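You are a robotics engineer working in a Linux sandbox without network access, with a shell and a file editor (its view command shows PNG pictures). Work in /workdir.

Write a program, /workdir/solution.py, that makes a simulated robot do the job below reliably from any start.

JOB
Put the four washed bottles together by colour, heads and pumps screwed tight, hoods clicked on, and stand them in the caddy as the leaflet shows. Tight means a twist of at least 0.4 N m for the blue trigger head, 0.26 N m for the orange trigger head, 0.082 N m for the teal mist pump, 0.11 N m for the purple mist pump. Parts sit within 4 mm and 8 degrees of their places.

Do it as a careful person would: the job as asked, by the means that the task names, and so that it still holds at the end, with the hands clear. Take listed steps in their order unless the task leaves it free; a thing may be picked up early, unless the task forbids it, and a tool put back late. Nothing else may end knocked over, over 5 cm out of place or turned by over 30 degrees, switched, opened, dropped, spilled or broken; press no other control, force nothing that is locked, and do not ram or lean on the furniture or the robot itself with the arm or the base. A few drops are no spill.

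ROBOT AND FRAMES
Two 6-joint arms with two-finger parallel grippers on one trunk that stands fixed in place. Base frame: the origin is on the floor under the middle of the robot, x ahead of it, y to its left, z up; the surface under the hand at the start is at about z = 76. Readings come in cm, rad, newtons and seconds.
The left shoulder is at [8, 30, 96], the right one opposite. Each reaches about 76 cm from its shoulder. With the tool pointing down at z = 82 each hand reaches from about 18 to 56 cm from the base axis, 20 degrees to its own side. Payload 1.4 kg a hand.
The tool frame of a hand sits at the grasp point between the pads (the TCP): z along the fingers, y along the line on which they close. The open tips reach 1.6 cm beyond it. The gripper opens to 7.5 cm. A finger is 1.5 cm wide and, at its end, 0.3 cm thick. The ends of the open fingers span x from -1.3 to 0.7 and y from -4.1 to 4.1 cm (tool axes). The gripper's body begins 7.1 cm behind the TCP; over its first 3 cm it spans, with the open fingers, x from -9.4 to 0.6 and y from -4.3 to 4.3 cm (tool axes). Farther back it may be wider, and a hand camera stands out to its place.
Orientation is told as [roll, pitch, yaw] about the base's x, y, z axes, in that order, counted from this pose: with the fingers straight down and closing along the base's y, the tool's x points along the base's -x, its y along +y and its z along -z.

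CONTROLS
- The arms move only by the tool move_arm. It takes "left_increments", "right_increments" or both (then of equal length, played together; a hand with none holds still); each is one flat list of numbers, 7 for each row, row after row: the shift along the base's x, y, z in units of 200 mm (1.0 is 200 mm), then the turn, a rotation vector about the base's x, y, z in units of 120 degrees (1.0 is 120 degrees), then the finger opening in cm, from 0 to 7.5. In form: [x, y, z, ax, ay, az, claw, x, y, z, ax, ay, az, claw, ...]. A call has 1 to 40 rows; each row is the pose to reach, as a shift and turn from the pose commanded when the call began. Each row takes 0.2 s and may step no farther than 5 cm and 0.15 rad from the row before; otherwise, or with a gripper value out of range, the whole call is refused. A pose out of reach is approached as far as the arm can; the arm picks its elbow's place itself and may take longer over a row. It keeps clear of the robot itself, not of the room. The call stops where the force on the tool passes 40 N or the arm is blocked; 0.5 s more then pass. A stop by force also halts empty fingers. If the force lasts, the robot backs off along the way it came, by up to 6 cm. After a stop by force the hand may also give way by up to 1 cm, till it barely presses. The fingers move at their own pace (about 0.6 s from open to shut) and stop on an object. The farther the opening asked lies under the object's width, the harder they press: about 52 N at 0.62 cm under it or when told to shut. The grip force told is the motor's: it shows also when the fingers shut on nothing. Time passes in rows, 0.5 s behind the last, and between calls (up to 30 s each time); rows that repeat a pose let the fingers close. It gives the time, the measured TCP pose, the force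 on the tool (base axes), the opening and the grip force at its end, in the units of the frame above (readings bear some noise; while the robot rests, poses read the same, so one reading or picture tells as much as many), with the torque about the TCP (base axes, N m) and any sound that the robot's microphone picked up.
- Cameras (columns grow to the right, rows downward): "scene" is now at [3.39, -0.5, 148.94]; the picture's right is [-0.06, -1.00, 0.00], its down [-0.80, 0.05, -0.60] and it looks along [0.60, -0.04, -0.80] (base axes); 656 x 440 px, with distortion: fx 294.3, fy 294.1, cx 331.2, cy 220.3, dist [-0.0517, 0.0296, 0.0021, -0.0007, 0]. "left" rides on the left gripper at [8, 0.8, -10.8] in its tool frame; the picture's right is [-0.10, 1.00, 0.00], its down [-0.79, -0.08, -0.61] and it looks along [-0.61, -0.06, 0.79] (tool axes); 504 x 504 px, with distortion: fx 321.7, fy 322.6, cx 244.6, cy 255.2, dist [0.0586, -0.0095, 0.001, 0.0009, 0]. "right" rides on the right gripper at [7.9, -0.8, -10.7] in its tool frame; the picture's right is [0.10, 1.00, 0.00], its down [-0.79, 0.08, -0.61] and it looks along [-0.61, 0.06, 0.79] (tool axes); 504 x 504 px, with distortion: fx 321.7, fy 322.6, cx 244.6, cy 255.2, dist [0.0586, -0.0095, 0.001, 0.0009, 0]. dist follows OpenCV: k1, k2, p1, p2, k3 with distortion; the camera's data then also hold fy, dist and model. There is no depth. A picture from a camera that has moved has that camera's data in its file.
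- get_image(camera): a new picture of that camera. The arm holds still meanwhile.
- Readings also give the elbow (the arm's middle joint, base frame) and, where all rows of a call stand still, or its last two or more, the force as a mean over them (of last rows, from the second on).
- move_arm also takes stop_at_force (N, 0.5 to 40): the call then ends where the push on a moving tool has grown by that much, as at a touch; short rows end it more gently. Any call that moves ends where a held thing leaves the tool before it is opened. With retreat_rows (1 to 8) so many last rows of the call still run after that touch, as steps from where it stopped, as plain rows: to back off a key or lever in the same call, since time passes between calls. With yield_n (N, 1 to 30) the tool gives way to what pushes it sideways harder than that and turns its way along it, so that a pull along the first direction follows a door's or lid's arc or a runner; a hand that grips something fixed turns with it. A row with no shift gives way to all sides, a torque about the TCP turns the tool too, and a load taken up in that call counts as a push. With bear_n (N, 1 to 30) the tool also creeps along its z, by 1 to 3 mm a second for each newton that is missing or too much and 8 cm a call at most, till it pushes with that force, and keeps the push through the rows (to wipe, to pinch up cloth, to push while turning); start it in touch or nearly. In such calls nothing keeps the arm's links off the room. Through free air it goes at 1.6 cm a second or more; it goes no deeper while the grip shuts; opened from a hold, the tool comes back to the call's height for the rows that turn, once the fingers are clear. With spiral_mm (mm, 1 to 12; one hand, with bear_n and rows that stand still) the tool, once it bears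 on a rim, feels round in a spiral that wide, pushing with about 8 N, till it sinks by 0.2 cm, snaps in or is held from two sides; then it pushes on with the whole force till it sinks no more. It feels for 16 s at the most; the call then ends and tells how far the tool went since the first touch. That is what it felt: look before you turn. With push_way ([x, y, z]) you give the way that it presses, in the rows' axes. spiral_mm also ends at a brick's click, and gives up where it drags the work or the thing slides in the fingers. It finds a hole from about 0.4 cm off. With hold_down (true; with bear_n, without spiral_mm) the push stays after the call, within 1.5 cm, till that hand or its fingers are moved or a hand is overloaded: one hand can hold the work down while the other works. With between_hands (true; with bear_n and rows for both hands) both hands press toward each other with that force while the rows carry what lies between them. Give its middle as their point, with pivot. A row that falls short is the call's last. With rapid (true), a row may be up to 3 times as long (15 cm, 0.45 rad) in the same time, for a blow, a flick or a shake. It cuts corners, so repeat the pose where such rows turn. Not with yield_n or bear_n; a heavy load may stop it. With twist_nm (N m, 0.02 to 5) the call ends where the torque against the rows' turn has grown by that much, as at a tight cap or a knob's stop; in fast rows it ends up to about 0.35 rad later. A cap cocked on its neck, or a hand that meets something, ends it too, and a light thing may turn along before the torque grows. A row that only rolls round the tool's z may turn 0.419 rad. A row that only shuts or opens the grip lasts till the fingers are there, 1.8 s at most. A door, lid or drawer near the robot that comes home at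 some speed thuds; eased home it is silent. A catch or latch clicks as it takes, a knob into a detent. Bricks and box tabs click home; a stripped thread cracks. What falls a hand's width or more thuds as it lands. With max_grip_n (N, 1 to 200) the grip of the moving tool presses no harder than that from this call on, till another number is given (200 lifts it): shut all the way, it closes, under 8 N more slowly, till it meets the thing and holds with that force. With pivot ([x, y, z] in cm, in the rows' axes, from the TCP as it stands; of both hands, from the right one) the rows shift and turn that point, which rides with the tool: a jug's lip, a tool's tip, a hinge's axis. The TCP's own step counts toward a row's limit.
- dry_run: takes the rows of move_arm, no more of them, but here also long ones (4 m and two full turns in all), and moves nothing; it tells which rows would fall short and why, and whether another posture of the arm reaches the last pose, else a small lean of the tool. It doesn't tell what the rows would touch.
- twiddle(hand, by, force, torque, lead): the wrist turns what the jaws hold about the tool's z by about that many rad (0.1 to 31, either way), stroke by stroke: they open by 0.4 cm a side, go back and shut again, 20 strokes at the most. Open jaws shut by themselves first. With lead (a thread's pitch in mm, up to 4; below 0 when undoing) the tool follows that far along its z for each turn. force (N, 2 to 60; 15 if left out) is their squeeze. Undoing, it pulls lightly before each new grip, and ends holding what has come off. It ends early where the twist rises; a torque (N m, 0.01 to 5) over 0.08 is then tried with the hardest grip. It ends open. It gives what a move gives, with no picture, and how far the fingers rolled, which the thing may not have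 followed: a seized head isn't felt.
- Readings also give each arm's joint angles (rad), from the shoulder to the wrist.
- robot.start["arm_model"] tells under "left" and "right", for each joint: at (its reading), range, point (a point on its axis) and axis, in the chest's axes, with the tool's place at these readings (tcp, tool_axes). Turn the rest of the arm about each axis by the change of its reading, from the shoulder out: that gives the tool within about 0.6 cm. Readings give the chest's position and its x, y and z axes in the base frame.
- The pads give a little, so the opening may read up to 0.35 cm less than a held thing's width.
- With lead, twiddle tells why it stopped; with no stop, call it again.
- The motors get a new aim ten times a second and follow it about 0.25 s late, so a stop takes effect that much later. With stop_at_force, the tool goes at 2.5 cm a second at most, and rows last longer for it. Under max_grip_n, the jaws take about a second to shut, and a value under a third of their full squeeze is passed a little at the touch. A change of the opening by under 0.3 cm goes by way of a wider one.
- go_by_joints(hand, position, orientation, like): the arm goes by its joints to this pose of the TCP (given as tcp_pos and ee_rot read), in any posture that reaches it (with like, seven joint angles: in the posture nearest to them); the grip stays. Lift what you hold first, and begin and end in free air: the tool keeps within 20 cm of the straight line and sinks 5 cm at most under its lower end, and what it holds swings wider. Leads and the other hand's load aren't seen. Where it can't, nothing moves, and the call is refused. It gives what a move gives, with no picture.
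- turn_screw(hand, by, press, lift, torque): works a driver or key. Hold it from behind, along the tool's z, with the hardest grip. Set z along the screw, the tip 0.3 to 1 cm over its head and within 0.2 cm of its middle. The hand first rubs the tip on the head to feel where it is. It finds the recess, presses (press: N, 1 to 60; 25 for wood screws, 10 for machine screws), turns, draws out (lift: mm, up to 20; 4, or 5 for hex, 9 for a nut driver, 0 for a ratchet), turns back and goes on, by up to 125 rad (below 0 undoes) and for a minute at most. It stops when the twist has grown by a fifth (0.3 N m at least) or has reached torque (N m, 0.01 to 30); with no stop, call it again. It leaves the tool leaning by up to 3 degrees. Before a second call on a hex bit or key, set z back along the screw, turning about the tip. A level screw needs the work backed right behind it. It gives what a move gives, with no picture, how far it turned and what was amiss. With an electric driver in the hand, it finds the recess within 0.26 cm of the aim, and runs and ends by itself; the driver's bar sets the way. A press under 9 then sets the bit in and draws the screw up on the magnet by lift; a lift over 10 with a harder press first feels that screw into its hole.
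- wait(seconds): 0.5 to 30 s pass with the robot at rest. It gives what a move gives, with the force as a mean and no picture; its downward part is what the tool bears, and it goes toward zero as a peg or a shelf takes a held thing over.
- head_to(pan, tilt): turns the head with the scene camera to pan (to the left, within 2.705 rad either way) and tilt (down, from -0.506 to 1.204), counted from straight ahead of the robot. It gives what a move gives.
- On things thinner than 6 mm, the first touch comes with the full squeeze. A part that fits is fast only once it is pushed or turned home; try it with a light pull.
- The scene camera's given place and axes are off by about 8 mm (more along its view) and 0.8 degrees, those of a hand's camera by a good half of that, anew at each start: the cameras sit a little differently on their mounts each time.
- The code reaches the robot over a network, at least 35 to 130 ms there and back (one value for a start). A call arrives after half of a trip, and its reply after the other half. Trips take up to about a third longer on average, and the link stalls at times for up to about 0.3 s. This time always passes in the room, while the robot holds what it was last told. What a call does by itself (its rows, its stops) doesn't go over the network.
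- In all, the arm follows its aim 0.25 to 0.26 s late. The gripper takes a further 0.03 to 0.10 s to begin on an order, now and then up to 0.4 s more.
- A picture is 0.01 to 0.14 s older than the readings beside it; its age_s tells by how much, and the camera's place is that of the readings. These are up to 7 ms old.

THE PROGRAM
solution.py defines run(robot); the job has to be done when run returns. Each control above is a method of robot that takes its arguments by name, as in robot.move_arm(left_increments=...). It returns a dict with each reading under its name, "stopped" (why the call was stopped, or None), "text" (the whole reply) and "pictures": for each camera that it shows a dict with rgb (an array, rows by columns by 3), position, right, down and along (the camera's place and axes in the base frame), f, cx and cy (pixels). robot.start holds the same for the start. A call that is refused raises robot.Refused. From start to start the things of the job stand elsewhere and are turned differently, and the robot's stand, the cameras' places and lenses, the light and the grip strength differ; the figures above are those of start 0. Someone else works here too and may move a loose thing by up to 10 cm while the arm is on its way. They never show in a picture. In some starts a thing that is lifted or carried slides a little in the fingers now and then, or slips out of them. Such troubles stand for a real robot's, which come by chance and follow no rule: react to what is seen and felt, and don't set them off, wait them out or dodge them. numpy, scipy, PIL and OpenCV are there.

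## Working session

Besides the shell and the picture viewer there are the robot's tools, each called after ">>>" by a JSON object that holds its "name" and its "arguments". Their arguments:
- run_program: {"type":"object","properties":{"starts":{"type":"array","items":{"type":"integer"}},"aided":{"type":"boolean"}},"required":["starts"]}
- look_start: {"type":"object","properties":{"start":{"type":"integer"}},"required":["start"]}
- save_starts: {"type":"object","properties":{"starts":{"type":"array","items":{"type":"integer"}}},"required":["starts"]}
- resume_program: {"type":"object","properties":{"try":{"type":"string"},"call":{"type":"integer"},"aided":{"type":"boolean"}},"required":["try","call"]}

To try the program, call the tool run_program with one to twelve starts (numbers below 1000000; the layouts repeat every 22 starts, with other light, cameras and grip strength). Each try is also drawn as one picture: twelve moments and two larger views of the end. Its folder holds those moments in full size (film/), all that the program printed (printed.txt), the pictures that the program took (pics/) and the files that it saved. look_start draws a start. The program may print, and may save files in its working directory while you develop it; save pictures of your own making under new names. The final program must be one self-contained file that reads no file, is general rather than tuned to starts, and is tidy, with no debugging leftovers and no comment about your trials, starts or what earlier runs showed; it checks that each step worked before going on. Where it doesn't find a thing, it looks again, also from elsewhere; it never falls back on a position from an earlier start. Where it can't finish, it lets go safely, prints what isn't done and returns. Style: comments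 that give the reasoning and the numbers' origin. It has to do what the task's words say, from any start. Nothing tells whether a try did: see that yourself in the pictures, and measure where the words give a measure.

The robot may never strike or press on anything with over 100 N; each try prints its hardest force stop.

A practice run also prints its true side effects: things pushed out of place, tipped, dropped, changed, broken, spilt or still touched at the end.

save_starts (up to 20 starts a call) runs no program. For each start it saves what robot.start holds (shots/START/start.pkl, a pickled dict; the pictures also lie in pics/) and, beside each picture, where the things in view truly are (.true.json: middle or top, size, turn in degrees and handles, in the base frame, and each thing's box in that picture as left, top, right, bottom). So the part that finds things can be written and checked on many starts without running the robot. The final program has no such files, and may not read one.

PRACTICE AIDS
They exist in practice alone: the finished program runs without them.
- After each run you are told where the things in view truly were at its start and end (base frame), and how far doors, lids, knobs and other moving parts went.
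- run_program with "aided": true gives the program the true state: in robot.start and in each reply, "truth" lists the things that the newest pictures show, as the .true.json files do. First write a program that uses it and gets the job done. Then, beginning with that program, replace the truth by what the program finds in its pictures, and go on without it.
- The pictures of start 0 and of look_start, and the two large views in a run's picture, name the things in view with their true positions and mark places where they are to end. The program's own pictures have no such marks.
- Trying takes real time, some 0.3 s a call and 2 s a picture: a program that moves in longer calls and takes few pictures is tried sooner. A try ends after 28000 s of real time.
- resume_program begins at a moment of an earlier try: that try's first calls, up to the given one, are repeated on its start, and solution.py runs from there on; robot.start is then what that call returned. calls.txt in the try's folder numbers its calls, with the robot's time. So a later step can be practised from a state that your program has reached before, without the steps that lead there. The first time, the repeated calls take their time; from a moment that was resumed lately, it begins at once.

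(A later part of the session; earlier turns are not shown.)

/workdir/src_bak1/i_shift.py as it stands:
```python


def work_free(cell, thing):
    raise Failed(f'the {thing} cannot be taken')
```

```bash
cd /workdir; cat src/g_plan.py
```

```text
# ---------------------------------------------------------------------------------------------
# Room for an arm, and ways through it
# ---------------------------------------------------------------------------------------------

@lru_cache(None)
def probes(hand):
    """Points over a hand, the way each moves as the fingers open, and the margin each keeps.
    They lie closest at the fingertips; the margin grows with their spacing."""
    groups = [(PALM.skin(1.5), 0), (CAMERA_BODY[hand].skin(1.2), 0)]
    for side, shape in FINGERS.items():
        groups += [(solid.skin(spacing), side) for solid, spacing in zip(shape.solids, (0.4, 0.8, 1.2))]
    points = np.vstack([p for p, _ in groups])
    sides = np.concatenate([np.full(len(p), side) for p, side in groups])
    return points, np.outer(sides, [0, 0.5, 0]), np.clip(-0.07 * (points[:, 2] + 1), 0, 0.7)


def hand_points(hand, T, opening):
    points, slide, margin = probes(hand)
    return carry(T, points + np.multiply.outer(opening, slide)), margin


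def gaps(points, obstacles, reach, floor=True):
    flat = points.reshape(-1, 3)
    found = np.minimum(flat[:, 2] - ground(flat, 0.2), reach) if floor else np.full(len(flat), float(reach))
    low, high = flat.min(0) - reach, flat.max(0) + reach
    for shape, T in obstacles:
        corners = carry(T, shape.corners)
        if (corners.max(0) > low).all() and (corners.min(0) < high).all():
            found = np.minimum(found, shape.gap(T, flat, reach))
    return found.reshape(points.shape[:-1])


def limb_clearance(arm, q, opening, obstacles):
    """Balls stand for the wrist, the motor beside it and the forearm."""
    joints = arm.body(q)[0]
    wrist, bend, elbow, way = joints[:, 3], joints[:, 2], joints[:, 1], arm.motor_way(joints)
    balls = [wrist + k * way for k in (0, 4, 6.5)] + [(wrist + bend) / 2 + 4 * way]
    balls += [bend + k * (elbow - bend) for k in (0, 0.2, 0.4, 0.6)]
    return np.minimum(gaps(np.stack(balls, 1), obstacles, 6.3).min(-1) - 4.3, off_trunk(arm, q, opening))


def clearance(arm, q, opening, obstacles, load=None):
    """The least distance, up to 2 cm, of the arm from obstacles and bench in each of the postures q.
    load is a held shape with its pose in the tool frame."""
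    T = arm.tool(q)
    points, margin = hand_points(arm.hand, T, opening)
    least = np.minimum((gaps(points, obstacles, 2.7) - margin).min(-1), limb_clearance(arm, q, opening, obstacles))
    if load:
        least = np.minimum(least, gaps(carry(T @ load[1], load[0].skin(0.7)), obstacles, 2).min(-1))
    return least


def extremes(T, opening):
    """The outermost corners of fingers and camera: enough for quick tests of many tool poses."""
    corners = np.array([[-0.6, 0.2, 1.4], [0.7, 0.2, 1.4], [-9.2, 2.4, -5.4], [0.9, 2.4, -5.4]])
    corners = corners + np.multiply.outer(opening, [[0, 0.5, 0]])
    corners[..., 2:, 1] = np.maximum(corners[..., 2:, 1], 4.4)  # the palm
    camera = [[x, y, z] for x, z in ((10.1, -11.2), (8.7, -9.3), (7.9, -12.9)) for y in (-2, 2)]
    camera = np.broadcast_to(camera, corners.shape[:-2] + (6, 3))
    return carry(T, np.concatenate([corners, corners * [1, -1, 1], camera], -2))


def above_bench(T, opening):
    points = extremes(T, opening)
    return (points[..., 2] - ground(points)).min(-1)


def off_trunk(arm, q, opening):
    """The robot keeps off itself by its own readings, so this test does without the calibration."""
    return gaps(extremes(forward(arm.hand, q), opening), [(TRUNK, HOME)], 2, False).min(-1)


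def densely(waypoints):
    """A path through postures in steps of about a centimetre at the hand."""
    return np.vstack([np.linspace(a, b, int(norm((b - a) * [45, 45, 35, 25, 18, 10])) + 2)
                      for a, b in zip(waypoints, waypoints[1:])])


def find_path(arm, start, goal, opening, obstacles, load, margin, ceiling):
    """A way between two postures that keeps a margin from obstacles: straight if it can be, else
    lifted by as little as will do, else by way of a random posture. Near its ends it may be as tight
    as they are; away from them the hand stays more than ceiling above the bench."""
    def clear(waypoints):
        path = densely(waypoints)
        count, T = np.arange(len(path)), arm.tool(path)
        height, aside = above_bench(T, opening), norm(T[:, None, :2, 3] - T[[0, -1], :2, 3], axis=2)
        if (height < np.minimum(ceiling, (height[[0, -1]] + 1.2 * aside).min(1) - 2)).any():
            return None
        need = np.minimum(margin, np.minimum(ends[0] + 0.06 * margin * count, ends[1] + 0.06 * margin * count[::-1]) - 0.15)
        for part in (count[3::6], count):
            if len(part) and (clearance(arm, path[part], opening, obstacles, load) < need[part]).any():
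                return None
        return path

    def raised(q, height):
        for back in np.linspace(0, 1, 6):  # the higher it goes, the less far the arm reaches
            T = arm.tool(q)
            inward = unit((arm.body(q)[0][0] - T[:3, 3]) * [1, 1, 0])
            lifted = arm.posture(shifted(T, height * (UP + back * inward)))
            if leeway(lifted) > 0.05:
                return lifted
        return q + [0, -0.02 * height, 0, 0, 0, 0]

    def choices():
        yield [start, goal]
        for height in (3, 6, 10, 15, 20):
            first, last, middle = (raised(q, height) for q in (start, goal, (start + goal) / 2))
            yield from ([start, middle, goal], [start, first, goal], [start, last, goal],
                        [start, first, last, goal], [start, first, raised((first + last) / 2, 5), last, goal])
        for k in range(150):
            first, last = raised(start, RNG.uniform(0, 14)), raised(goal, RNG.uniform(0, 14))
            middle = first + RNG.uniform(0.2, 0.8) * (last - first) + RNG.normal(0, 0.15 + k / 400, 6)
            if leeway(middle) > 0.05:
                yield [start, first, middle, last, goal] if k % 3 else [start, middle, goal]

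    ends = clearance(arm, np.array([start, goal]), opening, obstacles, load)
    return next((path for path in map(clear, choices()) if path is not None), None)


TALLEST = 16.5  # a finished bottle or a head in the rack stands no higher above the bench


def surroundings(cell, arm):
    return FIXTURES + cell.loose(arm.held) + cell.other(arm).shapes()


def standing_by(cell, arm, *without):
    """What stands round an arm once the other one is parked."""
    return cell.scenery(*without) + cell.other(arm).shapes(PARKED)


def travel(cell, arm, goal):
    """While something is lost it may stand anywhere, so the hand then goes over the top if it can."""
    for margin, ceiling in [(1.2, TALLEST)] * cell.wary + [(1.2, 0), (0.4, 0)]:
        path = find_path(arm, arm.q, goal, arm.opening, surroundings(cell, arm), arm.load, margin, ceiling)
        if path is not None:
            break
    else:
        raise Failed(f'no clear way for the {arm.hand} arm')
    arm.refuge = None
    stopped = cell.follow(arm, path, 0.4 if margin < 1 else 0.7 if arm.held else 1)
    if stopped:
        raise Failed(f'the {arm.hand} arm stopped on its way: {stopped}')


def retreat(cell, arm):
    """Takes a hand back from among things, letting go of whatever it has not properly taken."""
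    if arm.pick and not arm.held and not arm.snagged:
        cell.jaws(arm, max(arm.pick.opening, arm.opening))
        arm.pick = None
    refuge, arm.refuge = arm.refuge, None
    if refuge is not None:
        cell.line(arm, refuge, partly=True, stop_at_force=25)


def park(cell, *arms):
    for arm in arms:
        if not arm.parked:
            travel(cell, arm, PARKED)


# ---------------------------------------------------------------------------------------------
# Choosing a grasp that works both where a thing is and where it is to go
# ---------------------------------------------------------------------------------------------

BACK = 4.5  # the straight part of an approach or retreat


class Grasps:
    """Random grasps round the axis of a shape at pose T: tool (the tool's pose in the shape's
    frame), the width between the pads, the opening to come in with, and a merit. They keep off
    the bench there and at some pose of the goal. A grasp's lean is the angle between the fingers
    and the way down the axis."""

    def __init__(self, shape, T, count, goal=None, handles=None):
        usable = [h for h in shape.handles if (handles is None or h[0] in handles) and (goal is None or goal.allows(h[0]))]
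        chosen = RNG.integers(len(usable), size=count)
        what, low, high, self.width = (np.array(column)[chosen] for column in zip(*usable))
        frame = np.where((what == 'nozzle')[:, None, None], NOZZLE, HOME)
        self.opening = np.minimum(self.width + RNG.choice([0.6, 0.9, 1.4, 2.2], count), FULL_OPEN)
        z, way, up = RNG.uniform(low, high), RNG.choice([-1, 1], count), (T[2, :3] @ frame[:, :3, :3]).T
        # On a lying handle the fingers close about level and come from above.
        turn, lean = np.where(abs(up[2]) < 0.7, [
            np.arctan2(up[1], up[0]) + RNG.normal(size=count) * RNG.choice([0.06, 0.4], count),
            np.arccos(up[2].clip(-1, 1)) + RNG.uniform(-1.4, 1.4, count)
        ], [RNG.uniform(0, 2 * np.pi, count),
            RNG.uniform(0, 2, count) * (RNG.random(count) > 0.04) + (np.pi - 2) * (up[2] < 0)])
        turn += (what == 'tube') * RNG.normal(0, 0.6, count)  # a tube stands off the mat
        turn = np.where(np.isin(what, ('shroud', 'nozzle')), np.round(turn / np.pi) * np.pi, turn)  # flat sides
        lean = lean * (goal is None or not goal.from_above)
        contact = np.c_[RNG.uniform(-0.7, 0.1, count) * abs(np.sin(lean)), np.zeros(count), RNG.uniform(-1.2, 0.9, count)]
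        self.tool = (frame @ pose(np.outer(z, UP)) @ spin(2, turn) @ spin(1, lean) @ spin(2, np.pi * (way < 0))
                     @ TOOL_DOWN @ pose(-contact))
        # Few grasps on a low thing clear the bench by chance, so the pads slide up till they do.
        for rest in [T] + ([goal.poses[RNG.integers(len(goal.poses), size=count)]] if goal else []):
            placed = rest @ self.tool
            short = np.clip(RNG.uniform(0.22, 0.45, count) - above_bench(placed, self.opening), 0, 3)
            self.tool = self.tool @ pose(short[:, None] * placed[:, 2, :3] * [1, 0, 1])
        # A round handle touches a pad along a line. The longer that is, the less the thing can
        # swivel; the deeper inside the pad, the less a small error matters.
        on_handle = inv(frame) @ self.tool
        line = np.float32(on_handle[:, 2, 3:] + np.linspace(-2.4, 2.4, 25))
        x, ahead = (line * np.float32(row[:, 2:3]) + np.float32(row[:, 3:]) for row in inv(on_handle).swapaxes(0, 1)[[0, 2]])
        depth = reduce(np.minimum, (1.4 - ahead, 0.7 - x, 0.77 * (x + 0.6) + 0.64 * (1.4 - ahead), x + 1.9, ahead + 2.6))
        depth[(line < low[:, None]) | (line > high[:, None])] = 0
        length, depth = 0.2 * (depth > 0.1).sum(1), depth.max(1)
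        self.merit = (0.6 * np.minimum(length, 2.2) + 2.5 * np.minimum(depth, 0.7)
                      - (what == 'neck') - (what == 'tube') * (1.5 - 0.2 * z) - 0.5 * (what == 'nozzle'))
        self.what, self.twists = what, (lean == 0) & np.isin(what, ('collar', 'hood') if shape.round else 'shroud')
        self.keep((length > 0.7) & (depth > 0.35))

    def keep(self, which):
        for name, column in vars(self).items():
            setattr(self, name, column[which])

    def fits(self, hand, shape, i):
        """How far the open fingers stay from the rest of the thing on their way in; below zero
        if they would hit it, or shut on anything but the handle."""
        def least(T, opening):
            points, margin = hand_points(hand, T, opening)
            return (gaps(points, [(shape, HOME)], 1.5, False) - margin / 2).min(-1)
        found = np.min([least(backed(self.tool[i], back), self.opening[i]) for back in (0, 1.2, 2.8)], 0)
        return np.where(least(self.tool[i], self.width[i] + 0.2) < -0.03, -1, found)


def backed(T, by):
    return T @ pose([0, 0, -by])


def lift_needed(cell, thing, T):
    """How far a thing at pose T has to rise to come free, or None if something is over it."""
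    if thing.kinds[0] in TUBE and T[2, 2] > 0.9 and T[2, 3] > 83:
        return TUBE[thing.kinds[0]] + 0.9  # it hangs by its tube in a rack or a neck
    if thing.kinds[0] == 'body' and in_caddy(T):
        return 5.0
    skin = carry(T, thing.shape.skin(0.4))
    rising = gaps(skin + np.arange(0, 13, 0.4)[:, None, None] * UP, cell.scenery(thing), 1, False)
    # It may brush along what it touches now, and a light touch on the way only nudges it.
    if (rising >= np.minimum(rising[0] - 0.1, 0)).all():
        return 3.0


def reachable(arm, T, opening, lift):
    """Leeway of the arm at tool poses T, backed off from them and lifted; -1 if the hand would
    meet the bench or the robot's own plate."""
    found = np.where(above_bench(T, opening) > 0.2, 9.0, -1)
    for other in (lambda A: A, lambda A: backed(A, BACK), lambda A: shifted(A, lift * UP)):
        i = np.flatnonzero(found > 0.03)
        poses = other(T[i])
        x, _, z = np.moveaxis(extremes(inv(arm.base) @ poses, opening[i]), -1, 0)
        off_plate = ((x > PLATE[0] + 0.3) | (z > PLATE[1] + 0.3)).all(-1)
        found[i] = np.where(off_plate, np.minimum(found[i], leeway(arm.posture(poses))), -1)
    return found


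def room(arm, T, opening, width, lift, obstacles):
    """Clearance of the open hand coming in to T, and of the shut one as it lifts."""
    found = np.full(len(T), 2.0)
    stages = [(backed(T, back), opening) for back in (0, 1.5, 3, BACK)]
    stages += [(shifted(T, by * UP), width) for by in np.linspace(0, lift, int(lift / 1.6) + 2)[1:]]
    for poses, jaws in stages:
        i = np.flatnonzero(found > 0.1)
        if len(i):
            found[i] = np.minimum(found[i], clearance(arm, arm.posture(poses[i]), jaws[i], obstacles))
    return found


def comfort(arm, T, leeways, gap):
    """The merit of tool poses. Across the body the readings err most, and a camera that looks
    upward sees no furniture to put that right."""
    across = -SIDE[arm.hand] * (inv(arm.base) @ T)[..., 1, 3]
    return (5 * np.minimum(leeways, 0.3) + 4 * np.minimum(gap, 0.4) + 0.7 * np.minimum(gap, 1)
            - 0.07 * np.maximum(across, 0) - 1.5 * ramp((T @ arm.mount)[..., 2, 2], -0.55, 0.1))


class Pick:
    """One way to take a thing, and perhaps to put it somewhere."""

    def __init__(self, arm, grasps, i, lift, merit):
        self.arm, self.lift, self.merit, self.goal = arm, lift, merit, None
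        for name in ('tool', 'width', 'opening', 'what', 'twists'):
            setattr(self, name, getattr(grasps, name)[i])


def batches(order, size=120, most=2400):
    return [order[k:k + size] for k in range(0, min(len(order), most), size)]


def find_picks(arm, shape, T, lift, obstacles, grasps, wanted=60):
    """The best grasps that can take a shape from pose T."""
    if not len(grasps.tool):
        return []
    tools, picks = T @ grasps.tool, []
    leeways = reachable(arm, tools, grasps.opening, lift)
    hopes = grasps.merit + comfort(arm, tools, leeways, above_bench(tools, grasps.opening))
    order = np.argsort(-hopes - RNG.uniform(0, 1, len(tools)))
    for i in batches(order[leeways[order] > 0.06]):
        i = i[clearance(arm, arm.posture(tools[i]), grasps.opening[i], obstacles) > 0.1]
        if len(i):
            gap = grasps.fits(arm.hand, shape, i)
            i, gap = i[gap > 0.15], gap[gap > 0.15]
        if len(i):
            gap = np.minimum(gap, room(arm, tools[i], grasps.opening[i], grasps.width[i], lift, obstacles))
            merits = grasps.merit[i] + comfort(arm, tools[i], leeways[i], gap)
            picks += [Pick(arm, grasps, k, lift, merit) for k, merit in zip(i[gap > 0.15], merits[gap > 0.15])]
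        if len(picks) >= wanted:
            break
    return sorted(picks, key=lambda p: -p.merit)


class Goal:
    """Poses at any of which a thing may be set down from drop cm above, with a merit for each. The
    work there may need the fingers straight from above, or gain by a grasp that can twist. For a
    mere stopover any handle will do."""

    def __init__(self, poses, drop, merits=0.0, from_above=False, twisting=0.0, stopover=False):
        self.poses, self.drop = poses.reshape(-1, 4, 4), drop
        self.merits = np.zeros(len(self.poses)) + merits
        self.from_above, self.twisting, self.stopover = from_above, twisting, stopover

    def allows(self, handle):
        return self.stopover or handle not in MAKESHIFT


def turned(T, count=24):
    """The poses T, each turned about its own z in even steps."""
    return (T.reshape(-1, 1, 4, 4) @ spin(2, np.arange(count) * 2 * np.pi / count)).reshape(-1, 4, 4)


def find_places(picks, goal, obstacles, least=1.0):
    """For each of one arm's picks, the best pose of the goal that it can set the thing at, and that
    one's merit. least scales the margins that are asked for."""
    arm = picks[0].arm
    tools, openings, widths = (np.array([getattr(p, name) for p in picks]) for name in ('tool', 'opening', 'width'))
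    T = (goal.poses[None] @ tools[:, None]).reshape(-1, 4, 4)
    grasp, place = np.divmod(np.arange(len(T)), len(goal.poses))
    leeways = reachable(arm, T, openings[grasp], goal.drop)
    order = np.argsort(-(comfort(arm, T, leeways, 0) + goal.merits[place] + RNG.uniform(0, 1, len(T))))
    best, merits = np.zeros(len(tools), int), np.full(len(tools), -np.inf)
    for k, i in enumerate(batches(order[leeways[order] > 0.11 * least])):
        if k > 5 and merits.max() > -np.inf:
            break
        for j, gap in zip(i, room(arm, T[i], openings[grasp[i]], widths[grasp[i]], goal.drop, obstacles)):
            merit = comfort(arm, T[j], leeways[j], gap) + goal.merits[place[j]]
            if gap > 0.2 * least and merit > merits[grasp[j]]:
                best[grasp[j]], merits[grasp[j]] = place[j], merit
    return goal.poses[best], merits


def serving(arm, grasps, poses, lift):
    """For each of some poses of a thing and each grasp, the arm's leeway there."""
    T = (poses[:, None] @ grasps.tool).reshape(-1, 4, 4)
    return reachable(arm, T, np.tile(grasps.opening, len(poses)), lift).reshape(len(poses), -1)


def keep_serving(arm, grasps, goal, obstacles):
    """Grasps that reach none of a sample of the goal's poses are not worth a closer look."""
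    grasps.keep(np.arange(min(len(grasps.tool), 90000 // min(len(goal.poses), 24))))
    if len(grasps.tool):
        some = goal.poses[RNG.permutation(len(goal.poses))[:90000 // len(grasps.tool)]]
        there = serving(arm, grasps, some, goal.drop).max(0)
        grasps.merit += 3 * np.minimum(there, 0.3) + goal.twisting * grasps.twists
        grasps.keep(there > 0.1)
    if len(goal.poses) == 1 and len(grasps.tool):
        grasps.keep(clearance(arm, arm.posture(goal.poses[0] @ grasps.tool), grasps.opening, obstacles) > 0.15)


def find_transfer(cell, thing, lift, goal):
    """The best Pick, with its goal pose, that takes a thing to the goal in one grasp, or None."""
    found = []
    for arm in cell.free_arms() if len(goal.poses) else ():
        obstacles = standing_by(cell, arm, thing)
        grasps = Grasps(thing.shape, thing.pose, 30000, goal)
        grasps.keep(reachable(arm, thing.pose @ grasps.tool, grasps.opening, lift) > 0.06)
        keep_serving(arm, grasps, goal, obstacles)
        picks = find_picks(arm, thing.shape, thing.pose, lift, obstacles, grasps)
        for pick, place, merit in zip(picks, *find_places(picks, goal, obstacles)) if picks else ():
            pick.goal, pick.merit = place, pick.merit + merit
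            found += [pick] * bool(merit > -np.inf)
    return max(found, key=lambda p: p.merit, default=None)


def find_route(cell, thing, goal):
    """The first Pick on a thing's way to the goal, and whether it leads right there. Failing
    that it leads to a place from which one more grasp does, or two more."""
    lift = lift_needed(cell, thing, thing.pose)
    for regrasps in range(3 if lift else 0):
        goal = stopovers(cell, thing, goal) if regrasps else goal
        pick = find_transfer(cell, thing, lift, goal)
        if pick:
            return pick, not regrasps
    return None, False


def find_place(cell, arm, goal):
    """The best pose of the goal for what an arm holds, or None."""
    arm.pick.tool = inv(arm.grip)
    if len(goal.poses) and goal.allows(arm.pick.what) and (not goal.from_above or angle(-arm.grip[:3, 2], UP) < 0.25):
        place, merit = find_places([arm.pick], goal, standing_by(cell, arm, arm.held), least=0.4)
        return place[0] if merit[0] > -np.inf else None


def on_mat(cell, thing, count, attitudes):
    """Random poses on the mat, each with one of some attitudes (tilt and roll in degrees), and
    how far each stays from everything else."""
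    tilt, roll = np.transpose(np.array(attitudes)[RNG.integers(len(attitudes), size=count)]) * DEG
    T = laid(thing.shape, np.c_[RNG.uniform(*zip(MAT_X, MAT_Y, (-np.pi, np.pi)), (count, 3)), tilt, roll, np.zeros(count)])
    # What lies may roll a little, so it stays farther from the mat's edge.
    corners, border = carry(T, thing.shape.corners[::3]), np.where(tilt > 0.1, 2.5, 0.5)
    T = T[ground(corners, -border[:, None]).min(1) == MAT_TOP]
    points = carry(T, thing.shape.skin(1.5))
    gap = np.minimum(gaps(points, cell.scenery(thing), 5, False), gaps(points, [(TRUNK, cell.base)], 5, False))
    # Under a rack there is room, but no way in from above.
    gap = np.minimum(gap, gaps(points * [1, 1, 0] + 84.2 * UP, [(PUMP_RACK, HOME), (HEAD_RACK, pose(-2.2 * UP))], 5, False)).min(1)
    return T[gap > 1.5], gap[gap > 1.5]


def attitudes(cell, thing):
    """How a thing rests by itself on the mat, as tilt and roll. A round one lies on any side: it
    keeps its present roll, or takes one at which the fingers that hold it are level."""
    arm = cell.holder(thing)
    if not thing.round:
        rolls = [-90, 90]
    elif arm:
        rolls = np.arctan2(*arm.grip[1, :2]) / DEG + np.array([0, 180])
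    else:
        rolls = [np.arctan2(thing.pose[2, 1], -thing.pose[2, 0]) / DEG]
    return [(102 if thing.kinds == ('head',) else 90, roll) for roll in rolls] + [(0, 0)] * (thing.kinds[0] not in TUBE)


def stopovers(cell, thing, goal=None):
    """Places to set a thing down from which a new grasp takes it on to the goal, the better the
    more easily. Standing is better than lying, since it cannot roll."""
    T, gap = on_mat(cell, thing, 1500, attitudes(cell, thing))
    T, gap = T[:250], gap[:250]
    merits = 0.4 * gap + 3 * np.maximum(T[:, 2, 2], 0) - 0.02 * norm(T[:, :3, 3] - thing.middle, axis=1)
    onward = np.full(len(T), float(goal is None))
    for arm in cell.arms.values() if goal and len(goal.poses) else ():
        for lying in np.unique(T[:, 2, :3].round(3), axis=0):
            alike = np.flatnonzero(norm(T[:, 2, :3] - lying, axis=1) < 0.01)
            grasps = Grasps(thing.shape, T[alike[0]], 6000, goal)
            grasps.keep(above_bench(T[alike[0]] @ grasps.tool, grasps.opening) > 0.2)
            keep_serving(arm, grasps, goal, cell.scenery(thing))
            grasps.keep(np.argsort(-grasps.merit - RNG.uniform(0, 2, len(grasps.tool)))[:400])
            if len(grasps.tool):
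                grasps.keep((grasps.fits(arm.hand, thing.shape, slice(None)) > 0.2) & ~np.isin(grasps.what, MAKESHIFT))
            if len(grasps.tool):
                ease = serving(arm, grasps, T[alike], 3)
                onward[alike] = np.maximum(onward[alike], (ease > 0.1).any(1) + np.minimum((ease > 0.2).mean(1), 0.3) * 4)
    return Goal(T[onward > 0], 3, (merits + 3 * onward)[onward > 0], stopover=True)


TOP_GRASP = {'pump': LOOSE['pump'] + 0.7, 'head': LOOSE['head'] + 4.4}  # the TCP above a bottle's bottom
MAT_STROKE = 3.4  # most of the wrist's roll


def unrolled(arm, T, grip):
    """Poses of a thing held with that grip, turned about its axis till the wrist's roll is in mid-range."""
    for _ in range(2):
        T = T @ spin(2, -SIDE[arm.hand] * arm.posture(T @ inv(grip))[..., 5])
    return T


def stations(cell, bottle):
    """Places all along the mat to stand a bottle at for work from straight above, by either hand
    through a whole stroke, with their merits, and whether the first is where it stands already."""
    T, gap = on_mat(cell, bottle, 1200, [(0, 0)])
    obstacles = cell.scenery(bottle)
    stays = bottle.standing and abs(bottle.pose[2, 3] - ground(bottle.middle)) < 0.3 and not cell.holder(bottle)
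    if stays:
        T, gap = np.r_[[bottle.pose], T], np.r_[gaps(carry(bottle.pose, bottle.shape.skin(1.5)), obstacles, 5, False).min(), gap]
    grip = inv(pose(TOP_GRASP[CLOSURE[bottle.colour]] * UP) @ TOOL_DOWN)
    merits = np.full(len(T), -np.inf)
    for arm in cell.arms.values():
        tools = unrolled(arm, T, grip)[:, None] @ spin(2, np.linspace(-1, 1, 5) * MAT_STROKE / 2) @ inv(grip)
        ease = np.minimum(leeway(arm.posture(tools)), leeway(arm.posture(backed(tools, BACK + 1.5)))).min(1)
        i = np.flatnonzero(ease > 0.1)[:120]
        if len(i):
            free = clearance(arm, arm.posture(tools[i].reshape(-1, 4, 4)), 4.5, obstacles).reshape(len(i), -1).min(1)
            # Farther from the bench's edge, a bottle that is knocked over stays on it.
            merit = (10 * np.minimum(ease[i], 0.25) + free + 0.3 * gap[i] - 0.01 * abs(T[i, 1, 3] + 3)
                     - 0.1 * np.maximum(BENCH_X[0] + 13 - T[i, 0, 3], 0))
            merits[i] = np.maximum(merits[i], np.where(free > 0.8, merit, -np.inf))
    least = max(merits.max() - 1.5, 0)
    stays = stays and merits[0] > (0 if bottle.stationed else least - 0.6)
    if stays:
        merits[0] = max(merits[0], least - 0.6) + 2.5  # what moving it would cost
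    order = np.argsort(-merits)[:np.sum(merits > least)]
    best = order[np.sort(np.unique(T[order, 1, 3] // 5, return_index=True)[1])]
    if not len(best):
        raise Failed(f'no place to work on the {bottle}')
    return T[best], merits[best], stays
```

```bash
cd /workdir; cat src/i_shift.py
```

```text
# ---------------------------------------------------------------------------------------------
# Getting a thing out from under a rack or out of a corner. If the fingers can get hold of it, a
# random tree finds a way out for both. If not, it is pushed toward where they can, with the shut
# fingertips or with the tube of a held pump or head, which reaches much farther in. A push is
# foreseen only roughly, so the robot looks and plans anew after each.
# ---------------------------------------------------------------------------------------------

class Field:
    """The distance from some shapes on a grid, for quick tests of very many poses."""

    STEP, REACH = 0.2, 1.8

    def __init__(self, shapes, low, high, floor):
        x, y, z = axes = [np.arange(a, b, self.STEP) for a, b in zip(low, high)]
        self.shapes, self.scale = shapes, pose(self.STEP / 2 - np.array(low))[:3] / self.STEP
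        self.values = np.full((len(x), len(y), len(z)), self.REACH, np.float16)
        for along, sheet in zip(x, self.values) if floor else ():
            sheet[:] = np.minimum(z - ground(box([along], y, [0]), 0.2)[:, None], self.REACH)
        for solid, T in ((solid, T) for shape, T in shapes for solid in shape.solids):
            i, j, k = (slice(*np.searchsorted(axis, (c.min() - self.REACH, c.max() + self.REACH)))
                       for axis, c in zip(axes, carry(T, solid.corners).T))
            points = carry(inv(T), box([0], y[j], z[k]))
            for along, sheet in zip(x[i], self.values[i, j, k]):
                sheet[:] = np.minimum(sheet, solid.gap(points + along * T[0, :3]).reshape(sheet.shape))

    def at(self, T, points, slide=0.0, opening=0.0):
        """The distance of each of a body's points, for each of its poses T. See probes for the rest."""
        rows = self.scale @ T
        rows = np.float32(np.concatenate([rows, rows[..., 1:2] * np.reshape(opening, (-1, 1, 1))], 2))
        columns = np.float32(np.c_[points, np.ones(len(points)), np.zeros(len(points)) + slide].T)
        index = 0
        for axis, size in enumerate(self.values.shape):
            index = index * size + (rows[:, axis] @ columns).clip(0, size - 1).astype(np.int32)
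        return np.float32(self.values.ravel()[index])

    def hand(self, arm, T, opening, least, backs=(0,), load=None):
        """The clearance of a hand and its load at tool poses T and backed off from them. Once it
        is under least, it is not worked out further."""
        points, slide, margin = probes(arm.hand)
        if load:
            more = carry(load[1], load[0].skin(0.4))
            points, slide, margin = np.r_[more, points], np.r_[0 * more, slide], np.r_[0 * more[:, 0], margin]
        found, opening = np.full(len(T), 9.0), np.zeros(len(T)) + opening
        for part, back in [*itertools.product((np.s_[::31], np.s_[::6]), backs), (np.s_[:], backs[0])]:
            for i in batches(np.flatnonzero(found > least), 1000, len(T)):
                values = self.at(backed(T[i], back), points[part], slide[part, 1], opening[i])
                found[i] = np.minimum(found[i], (values - margin[part]).min(1))
        return found

    def arm(self, arm, T, opening, least, backs=(0,), load=None):
        """The same for the whole arm, and below zero out of its reach."""
        found, opening = self.hand(arm, T, opening, least, backs, load), np.zeros(len(T)) + opening
        for back in {backs[0], backs[-1]}:
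            for i in batches(np.flatnonzero(found > least), 5000, len(T)):
                q = arm.posture(backed(T[i], back))
                found[i] = np.minimum(found[i], np.where(leeway(q) > 0.07, limb_clearance(arm, q, opening[i], self.shapes), -1))
        return found

    def contact(self, frame, T, points):
        """With this field at frame and a body at poses T: the depth and place of the body's deepest
        point, and the level way out there, which is short on a surface that faces up or down."""
        values = self.at(inv(frame) @ T, points)
        place = at(T, points[values.argmin(1)])
        around = self.at(inv(frame) @ pose(place), 0.3 * np.array([[1, 0, 0], [0, 1, 0], [-1, 0, 0], [0, -1, 0]]))
        return -values.min(1), place, (around[:, :2] - around[:, 2:]) / 0.6

    @cached_property
    def shelter(self):
        """A like field of how far a point has to go sideways till it is free to rise."""
        field, covered = copy.copy(self), np.zeros(self.values.shape[:2], bool)
        field.values = np.zeros_like(self.values)
        for k in reversed(range(self.values.shape[2])):
            covered |= (self.values[..., k] < 0.9) & (k * self.STEP > 2.5)  # the mat itself covers nothing
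            field.values[..., k] = cv2.distanceTransform(np.uint8(covered), cv2.DIST_L2, 3) * self.STEP
        return field


WAY_IN = (0, 1.5, 3, BACK)


def find_way_out(field, thing, picks, margin):
    """One of an arm's picks, and tool poses that take it with the thing out into the open; or None."""
    arm, skin, shelter = picks[0].arm, thing.shape.skin(0.5), field.shelter
    grips, widths = inv(np.array([p.tool for p in picks])), np.array([p.width for p in picks])

    def rooms(T, k):
        return np.c_[field.arm(arm, T, widths[k], 0), field.at(T @ grips[k], skin).min(1)]

    def passes(A, B, k):
        """Which straight moves keep the margin, or at least gain on what they start with."""
        steps, good, before = step_between(A, B, A[:, :3, 3]), np.ones(len(A), bool), rooms(A, k)
        lengths = norm(steps[:, :3], axis=1) + 10 * norm(steps[:, 3:], axis=1)
        for part in np.linspace(1, 0, int(lengths.max() / 0.6) + 2)[:-1]:
            i = np.flatnonzero(good)
            need = np.minimum(margin, before[i] + 0.1 * (part * lengths[i, None] - 1))
            good[i] = (rooms(nudged(A[i], part * steps[i], A[i, :3, 3]), k[i]) >= need).all(1)
        return good

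    def still_in(T, k):
        depths = np.c_[shelter.at(T @ grips[k], skin), shelter.at(T, probes(arm.hand)[0][::4])]
        return depths.max(1) + 8 * depths.mean(1) + np.maximum(0.9 - rooms(T, k), 0).sum(1)

    T, k, parent = thing.pose @ inv(grips), np.arange(len(picks)), np.full(len(picks), -1)
    handicap = 0.5 * (picks[0].merit - np.array([p.merit for p in picks]))
    costs = still_in(T, k) + handicap
    for _ in range(70):
        # A node that was tried grows dearer, so that the tree also spreads out of dead ends.
        i = np.argsort(costs + RNG.exponential(1, len(costs)))[:40]
        costs[i] += 1
        i = np.repeat(i, 12)
        turns = RNG.normal(size=(len(i), 3)) * RNG.choice([[0, 0, 0], [0, 0, 0], [0, 0, 0.25], [0.12] * 3], len(i))
        shifts = unit(RNG.normal(size=(len(i), 3)) * [1, 1, 0.7]) * RNG.uniform(1, 3.5, (len(i), 1))
        new = nudged(T[i], np.c_[shifts, turns], T[i, :3, 3])
        good = passes(T[i], new, k[i])
        i, new = i[good], new[good]
        left = still_in(new, k[i])
        T, k, parent, costs = np.r_[T, new], np.r_[k, k[i]], np.r_[parent, i], np.r_[costs, left + handicap[k[i]]]
        if (left == 0).any():
            break
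    else:
        return None
    trail = [len(T) - len(new) + np.argmin(handicap[k[i]] + 99 * (left > 0))]
    while parent[trail[0]] >= 0:
        trail.insert(0, parent[trail[0]])
    # Shortcuts: from each pose on to the last one that it reaches straight.
    way, n = [], 0
    while n < len(trail) - 1:
        later = trail[n + 1:]
        n += 1 + np.flatnonzero(passes(T[[trail[n]] * len(later)], T[later], k[later])).max(initial=0)
        way.append(T[trail[n]])
    return picks[k[trail[0]]], way


def draw_out(cell, thing, pick, way):
    arm, planned = pick.arm, thing.pose @ pick.tool
    grasp(cell, thing, pick)
    # The way is one past the furniture, so it shifts with the hand but does not turn with it.
    trail = [arm.pose]
    for T in way:
        stopped = cell.line(arm, pose(T[:3, 3] - planned[:3, 3] + trail[0][:3, 3],
                                      T[:3, :3] @ planned[:3, :3].T @ trail[0][:3, :3]), 0.25, stop_at_force=20)
        if stopped:
            for back in reversed(trail):
                cell.line(arm, back, 0.25, stop_at_force=25)
            let_go(cell, arm)
            raise Failed(f'the {thing} is caught on something')
        trail.append(arm.pose)
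    see_held(cell, arm, look(cell, arm))


class Outlook:
    """For poses of a thing on the mat: how far it has to slide and turn, round all that is in its
    way, till it lies open to a grasp. Where a hand can take hold of it, the rest counts half."""

    STEPS, HALF = np.array([0.7, 0.7, 10 * DEG]), 26  # such a turn moves its ends about a step far

    def __init__(self, field, thing, arms):
        self.thing, span, skin = copy.copy(thing), range(-self.HALF, self.HALF + 1), footprint(thing)
        x, y, yaw = (box(span, span, range(36)) * self.STEPS).T
        T = nudged(thing.pose, np.c_[x, y, np.zeros((len(x), 3)), yaw], thing.middle)
        free = np.concatenate([field.at(part, skin).min(1) > 0.12 for part in np.array_split(T, 80)])
        free &= at(T, thing.shape.centre)[:, 0] > BENCH_X[0] + 7
        grasps = Grasps(thing.shape, thing.pose, 8000)
        grasps.keep((above_bench(thing.pose @ grasps.tool, grasps.opening) > 0.3) & (grasps.opening - grasps.width > 0.8))
        grasps.keep(np.argsort(-grasps.merit - RNG.uniform(0, 4, len(grasps.tool)))[:500])
        grasps.keep(grasps.fits('left', thing.shape, slice(None)) > 0.25)
        i = RNG.permutation(np.flatnonzero(free))[:7000]
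        k = RNG.integers(len(grasps.tool), size=len(i) * 12)
        tools = np.repeat(T[i], 12, 0) @ grasps.tool[k]
        i = i[sum(field.arm(arm, tools, grasps.opening[k], 0.35, WAY_IN) > 0.35 for arm in arms).reshape(-1, 12).any(1)]
        self.toll, far = np.where(free, 0, 12.0).reshape(len(span), -1, 36), np.full(len(T), 99.0)
        far[i[field.shelter.at(T[i], skin).max(1) == 0]] = 0
        far = self.flood(far)
        far[i] /= 2
        self.far = self.flood(far).reshape(self.toll.shape)

    def flood(self, far):
        far, before = far.reshape(self.toll.shape), None
        steps = self.STEPS[0] * norm(np.mgrid[-1:2, -1:2, -1:2], axis=0)
        while not np.array_equal(far, before):
            before = far
            far = np.minimum(far, ndimage.grey_erosion(far + self.toll, structure=-steps, mode='wrap'))
        return far.ravel()

    def __call__(self, T):
        shift, turn = at(T, self.thing.shape.centre) - self.thing.middle, T @ inv(self.thing.pose)
        cells = np.stack([shift[..., 0], shift[..., 1], np.arctan2(turn[..., 1, 0], turn[..., 0, 0])], -1) / self.STEPS
        return ndimage.map_coordinates(self.far, np.moveaxis(cells + [self.HALF, self.HALF, 0], -1, 0), order=1, mode='grid-wrap')


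def footprint(thing):
    """Points of a thing along its outline as seen from above, raised just clear of what it lies on."""
    points = carry(thing.pose, thing.shape.skin(0.2))
    points = points[np.argsort(points[:, 2])] + (0.45 - np.min(points[:, 2] - ground(points))) * UP
    cells, lowest = np.unique(points[:, :2] // 0.3 @ [1, 1j], return_index=True)
    return carry(inv(thing.pose), points[lowest[~np.isin(cells + np.c_[[1, -1, 1j, -1j]], cells).all(0)]])


def give_way(shape, T, depth, place, normal, stroke, friction):
    """Poses of a thing on the mat after a contact has moved it out by depth. It slides as if it
    rested on a ring of 2.5 cm; the contact sticks to the stroke as far as friction allows."""
    radius, middle, normal = 2.5, at(T, shape.centre), unit(normal)
    lever, along = (place - middle)[:, 1::-1] * [-1, 1] / radius, normal[:, ::-1] * [-1, 1]
    sticking = stroke - lever * (np.sum(lever * stroke, 1) / (1 + np.sum(lever ** 2, 1)))[:, None]
    slant = np.sum(sticking * along, 1) / np.maximum(np.sum(sticking * normal, 1), 1e-3)
    force = normal + along * np.clip(slant, -friction, friction)[:, None]
    moment = np.sum(lever * force, 1)
    size = np.clip(depth, 0, 0.5) / np.maximum(1 + moment * np.sum(lever * normal, 1), 0.5)
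    return nudged(T, size[:, None] * np.c_[force, np.zeros((len(T), 3)), moment / radius], middle)


class Pusher:
    """Level strokes at a thing by one arm, with its fingertips or the tube that it holds."""

    BACKS, LENGTHS = WAY_IN + (7, 9), np.arange(1, 10)

    def __init__(self, field, arm, thing):
        self.field, self.arm, self.thing = field, arm, thing
        self.own = Field([(thing.shape, HOME)], thing.shape.low - 2, thing.shape.high + 2, False)
        self.opening, self.tip = arm.opening * bool(arm.held), pushing_tip(arm)
        points, slide, _ = probes(arm.hand)
        self.points = (points + self.opening * slide)[points[:, 2] > -4][::4]
        if arm.held:
            self.points = np.r_[self.points, np.linspace(self.tip, arm.grip[:3, 3], 45)]
        self.tools, self.merits = self.find_poses()

    def find_poses(self, count=15000):
        """Tool poses with the tip low round the thing, to which the hand can come in, and their
        merits. Tight places are found by varying the poses that fit near by."""
        arm, spot = self.arm, self.thing.middle
        tips = spot + RNG.normal(0, 6, (count, 3))
        tips[:, 2] = ground(tips) + RNG.uniform(0.45, 2.8, count)
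        around, tilt, roll = RNG.uniform(0, [2 * np.pi, 65 * DEG, 2 * np.pi], (count, 3)).T
        T = pose(tips) @ spin(2, around) @ spin(1, tilt) @ spin(2, roll) @ TOOL_DOWN
        for _ in range(5):
            tips = T[:, :3, 3] - ground(T[:, :3, 3])[:, None] * UP
            T, tips = T[tips[:, 2] < 2.8] @ pose(-self.tip), tips[tips[:, 2] < 2.8]
            gap = self.field.arm(arm, T, self.opening, 0.3, self.BACKS, arm.load)
            merits = comfort(arm, T, leeway(arm.posture(T)), gap - 0.2)
            best = np.argsort(-merits - 99 * (gap > 0.3))[:np.sum(gap > 0.3)]
            # One for each small cell and side that the hand comes from.
            best = best[np.unique(np.c_[tips[best] // [0.8, 0.8, 0.8], T[best, :2, 2] > 0], axis=0, return_index=True)[1]]
            found, T = (T[best], merits[best]), T[best] @ pose(self.tip)
            if len(T):
                near = np.argsort(norm(T[:, :3, 3] - spot, axis=1) * RNG.random(len(T)))
                again = T[near[np.arange(count) % min(len(T), 2000)]]
                T = np.r_[T, nudged(again, RNG.normal(size=(count, 6)) * [0.8, 0.8, 0.4, 0.12, 0.12, 0.2], again[:, :3, 3])]
        return found

    def foresee(self, start, tools, ways):
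        """Where strokes from tools along ways leave the thing after each of LENGTHS, and whether it
        has jammed by then or the pusher would ride up on it."""
        shape, skin = self.thing.shape, footprint(self.thing)
        T, stuck, found = np.tile(start, (len(tools), 1, 1)), np.zeros(len(tools), bool), []
        least = min(self.field.at(start[None], skin).min() - 0.1, -0.03)
        for far in np.arange(0.25, self.LENGTHS[-1] + 0.1, 0.25):
            hand = shifted(tools, far * ways + 0.3 * UP)  # a touch counts only if the hand may be a little high
            for _ in range(2):
                depth, place, normal = self.own.contact(T, hand, self.points)
                T = give_way(shape, T, depth + 0.15, place, -normal, ways[:, :2], 0.5)
                deep, spot, out = self.field.contact(HOME, T, skin)
                T = give_way(shape, T, deep + 0.1, spot, out, ways[:, :2], 0)
            stuck = (stuck | (self.own.contact(T, hand, self.points)[0] > 0.15) | (depth > 0) & (norm(normal, axis=1) < 0.5)
                     | (self.field.at(T, skin).min(1) < least))
            found += [(T, stuck)] * (far in self.LENGTHS)
        return [np.stack(column, 1) for column in zip(*found)]

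    def strokes(self, start, outlook, count):
        """The best pushes on the thing at pose start: how far it then still has to go, what they
        cost in risk, and the arguments of push()."""
        arm, own, local = self.arm, self.own, inv(start) @ self.tools
        i = np.flatnonzero(own.at(local, self.points).min(1) < 1.3)
        i = i[own.hand(arm, local[i], self.opening, 0.35, WAY_IN, arm.load) > 0.35]
        i = i[RNG.integers(len(i), size=4 * count)] if len(i) else i
        ways = at(spin(2, RNG.uniform(0, 2 * np.pi, len(i))), [1, 0, 0])
        meets = own.at(inv(start) @ shifted(self.tools[i], 1.2 * ways + 0.3 * UP), self.points).min(1) < 0.2
        i, ways = i[meets][:count], ways[meets][:count]
        if not len(i):
            return []
        gap = np.full((len(i), len(self.LENGTHS) + 1), 0.8)
        for n, far in enumerate(self.LENGTHS):
            k, gap[:, n + 1] = gap[:, n] > 0.3, gap[:, n]
            ends = shifted(self.tools[i[k]], far * ways[k])
            gap[k, n + 1] = np.minimum(gap[k, n], self.field.arm(arm, ends, self.opening, 0.3, load=arm.load))
        risks = np.where(gap[:, 1:] > 0.3, 3 + 0.1 * self.LENGTHS - 0.3 * self.merits[i, None] - gap[:, 1:], 99).clip(0.5)
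        outcomes, stuck = self.foresee(start, self.tools[i], ways)
        k = np.argsort((outlook(outcomes) + 99 * stuck + risks).min(1))[:50]
        # Of these, those are best that also work from a little aside.
        shaken = nudged(np.repeat(self.tools[i[k]], 6, 0), RNG.normal(size=(6 * len(k), 6)) * [0.25, 0.25, 0.1, 0, 0, 0], UP)
        others, jams = self.foresee(start, shaken, np.repeat(ways[k], 6, 0))
        left = outlook(others).reshape(len(k), 6, -1).mean(1)
        risks = risks[k] + 99 * stuck[k] + 6 * jams.reshape(len(k), 6, -1).mean(1)
        return [(left[j, n], risks[j, n], (arm, self.tools[i[k[j]]], self.LENGTHS[n] * ways[k[j]], outcomes[k[j], n]))
                for j, n in enumerate((left + risks).argmin(1)) if risks[j, n] < 99]


def pushing_tip(arm):
    return at(arm.grip, arm.held.shape.low[2] * UP) if arm.held else FINGERTIP * UP


def find_push(cell, field, thing, arms):
    """The arguments of a push that brings a thing well on its way, or of the first of several that
    do. None if no push helps."""
    outlook, pushers = Outlook(field, thing, cell.arms.values()), [Pusher(field, arm, thing) for arm in arms]
    now = outlook(thing.pose[None])[0]
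    queue, seen, count, best = [(now, 0, 0, thing.pose, None)], set(), itertools.count(1), (np.inf, None)
    for tried in range(40):
        if not queue or best[0] < now + 0.1 * tried:
            break
        _, _, spent, start, first = heapq.heappop(queue)
        for left, risk, move in (s for pusher in pushers for s in pusher.strokes(start, outlook, 300 if first else 900)):
            key = tuple(carry(move[3], np.array([-3 * UP, 3 * UP]))[:, :2].ravel() // 1)
            if left < now - 1:
                best = min(best, (left + spent + risk, first or move), key=lambda b: b[0])
            if key not in seen:
                seen.add(key)
                heapq.heappush(queue, (left + spent + risk, next(count), spent + risk, move[3], first or move))
    cell.note('text', 'OUTLOOK', now, best[0], tried)
    return best[1]


def push(cell, thing, arm, T, stroke, outcome):
    cell.note('text', 'PUSH', thing, arm.hand, at(T, pushing_tip(arm)), T[:3, 2], stroke, outcome[:3, 3], outcome[:3, 2])
    tip, opening = at(T, pushing_tip(arm)), arm.opening * bool(arm.held)

    def way_out(start):
        return clearance(arm, arm.posture(np.array([backed(start, back) for back in WAY_IN])), opening,
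                         cell.scenery(thing), arm.load).min()
    thing.pushes += 1
    approach(cell, arm, thing, lambda: T, opening)
    T = shifted(T, tip - at(T, pushing_tip(arm)))
    if way_out(T) < 0 or thing.shape.gap(thing.pose, tip[None])[0] < 0.1:
        raise Failed(f'the {thing} lies otherwise than it seemed')
    come_in(cell, arm, T)
    thing.pose, thing.missing, thing.inspected = outcome, True, False
    cell.line(arm, shifted(T, stroke), stop_at_force=12)
    # Back along the stroke it might take the thing along again, so it goes only as far as it must.
    clear = next((A for A in blend(arm.pose, T, np.linspace(0.1, 1, 7)) if way_out(A) > 0.3), T)
    cell.line(arm, clear, stop_at_force=20)
    arm.refuge = backed(clear, BACK)
    retreat(cell, arm)
    view = cell.hand_view(arm)
    if arm.held:
        see_held(cell, arm, view)
    refit(cell, thing, [view], resting(thing, 0.8, 10), 6, 0.86)
    find_missing(cell)
    if thing.missing:
        raise Failed(f'the {thing} is lost')


def field_round(cell, thing):
    x, y, _ = thing.middle
    return Field(cell.scenery(thing), (x - 32, y - 32, BENCH_TOP - 0.5), (x + 32, y + 32, 104), True)


def find_draw(cell, field, thing, arms, least):
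    """The arguments of draw_out() with a grasp that has that much room, or None."""
    choices = []
    for arm in arms:
        picks = []
        for _ in range(4):
            grasps = Grasps(thing.shape, thing.pose, 40000)
            grasps.keep(field.arm(arm, thing.pose @ grasps.tool, grasps.opening, least, WAY_IN) > least)
            picks += find_picks(arm, thing.shape, thing.pose, 0, standing_by(cell, arm, thing), grasps, 20)[:4]
        choices += [sorted(picks, key=lambda p: -p.merit)] * bool(picks)
    for margin, picks in itertools.product((0.6, 2 * least), sorted(choices, key=lambda picks: -picks[0].merit)):
        found = find_way_out(field, thing, picks, margin)
        if found:
            return found


def work_free(cell, thing):
    """One move toward freeing a thing that no grasp can lift straight up."""
    if (lift_needed(cell, thing, thing.pose) or 0) > 3:
        raise Failed(f'no grasp reaches the {thing}')
    field = field_round(cell, thing)
    found = find_draw(cell, field, thing, cell.free_arms(), 0.12)
    if found:
        return draw_out(cell, thing, *found)
    found = find_push(cell, field, thing, cell.free_arms())
    if not found:
        raise Failed(f'neither a grasp nor a push frees the {thing}')
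    push(cell, thing, *found)


def prod(cell, arm):
    """Before a held pump or head goes into its bottle, its tube serves to push out what lies stuck
    of the next colour. Returns whether it has made a push."""
    colour = dict(itertools.pairwise(CLOSURE)).get(arm.held.colour)
    for thing in cell.things:
        if thing.colour != colour or thing.missing or thing.standing or thing.pushes > 12:
            continue
        lift = lift_needed(cell, thing, thing.pose)
        if lift and any(find_picks(a, thing.shape, thing.pose, lift, standing_by(cell, a, thing),
                                   Grasps(thing.shape, thing.pose, 20000), 1) for a in cell.arms.values()):
            continue
        field = field_round(cell, thing)
        if not find_draw(cell, field, thing, cell.arms.values(), 0.25):
            inspect(cell, thing)
            found = find_push(cell, field, thing, [arm])
            if found:
                push(cell, thing, *found)
                return True
    return False
```

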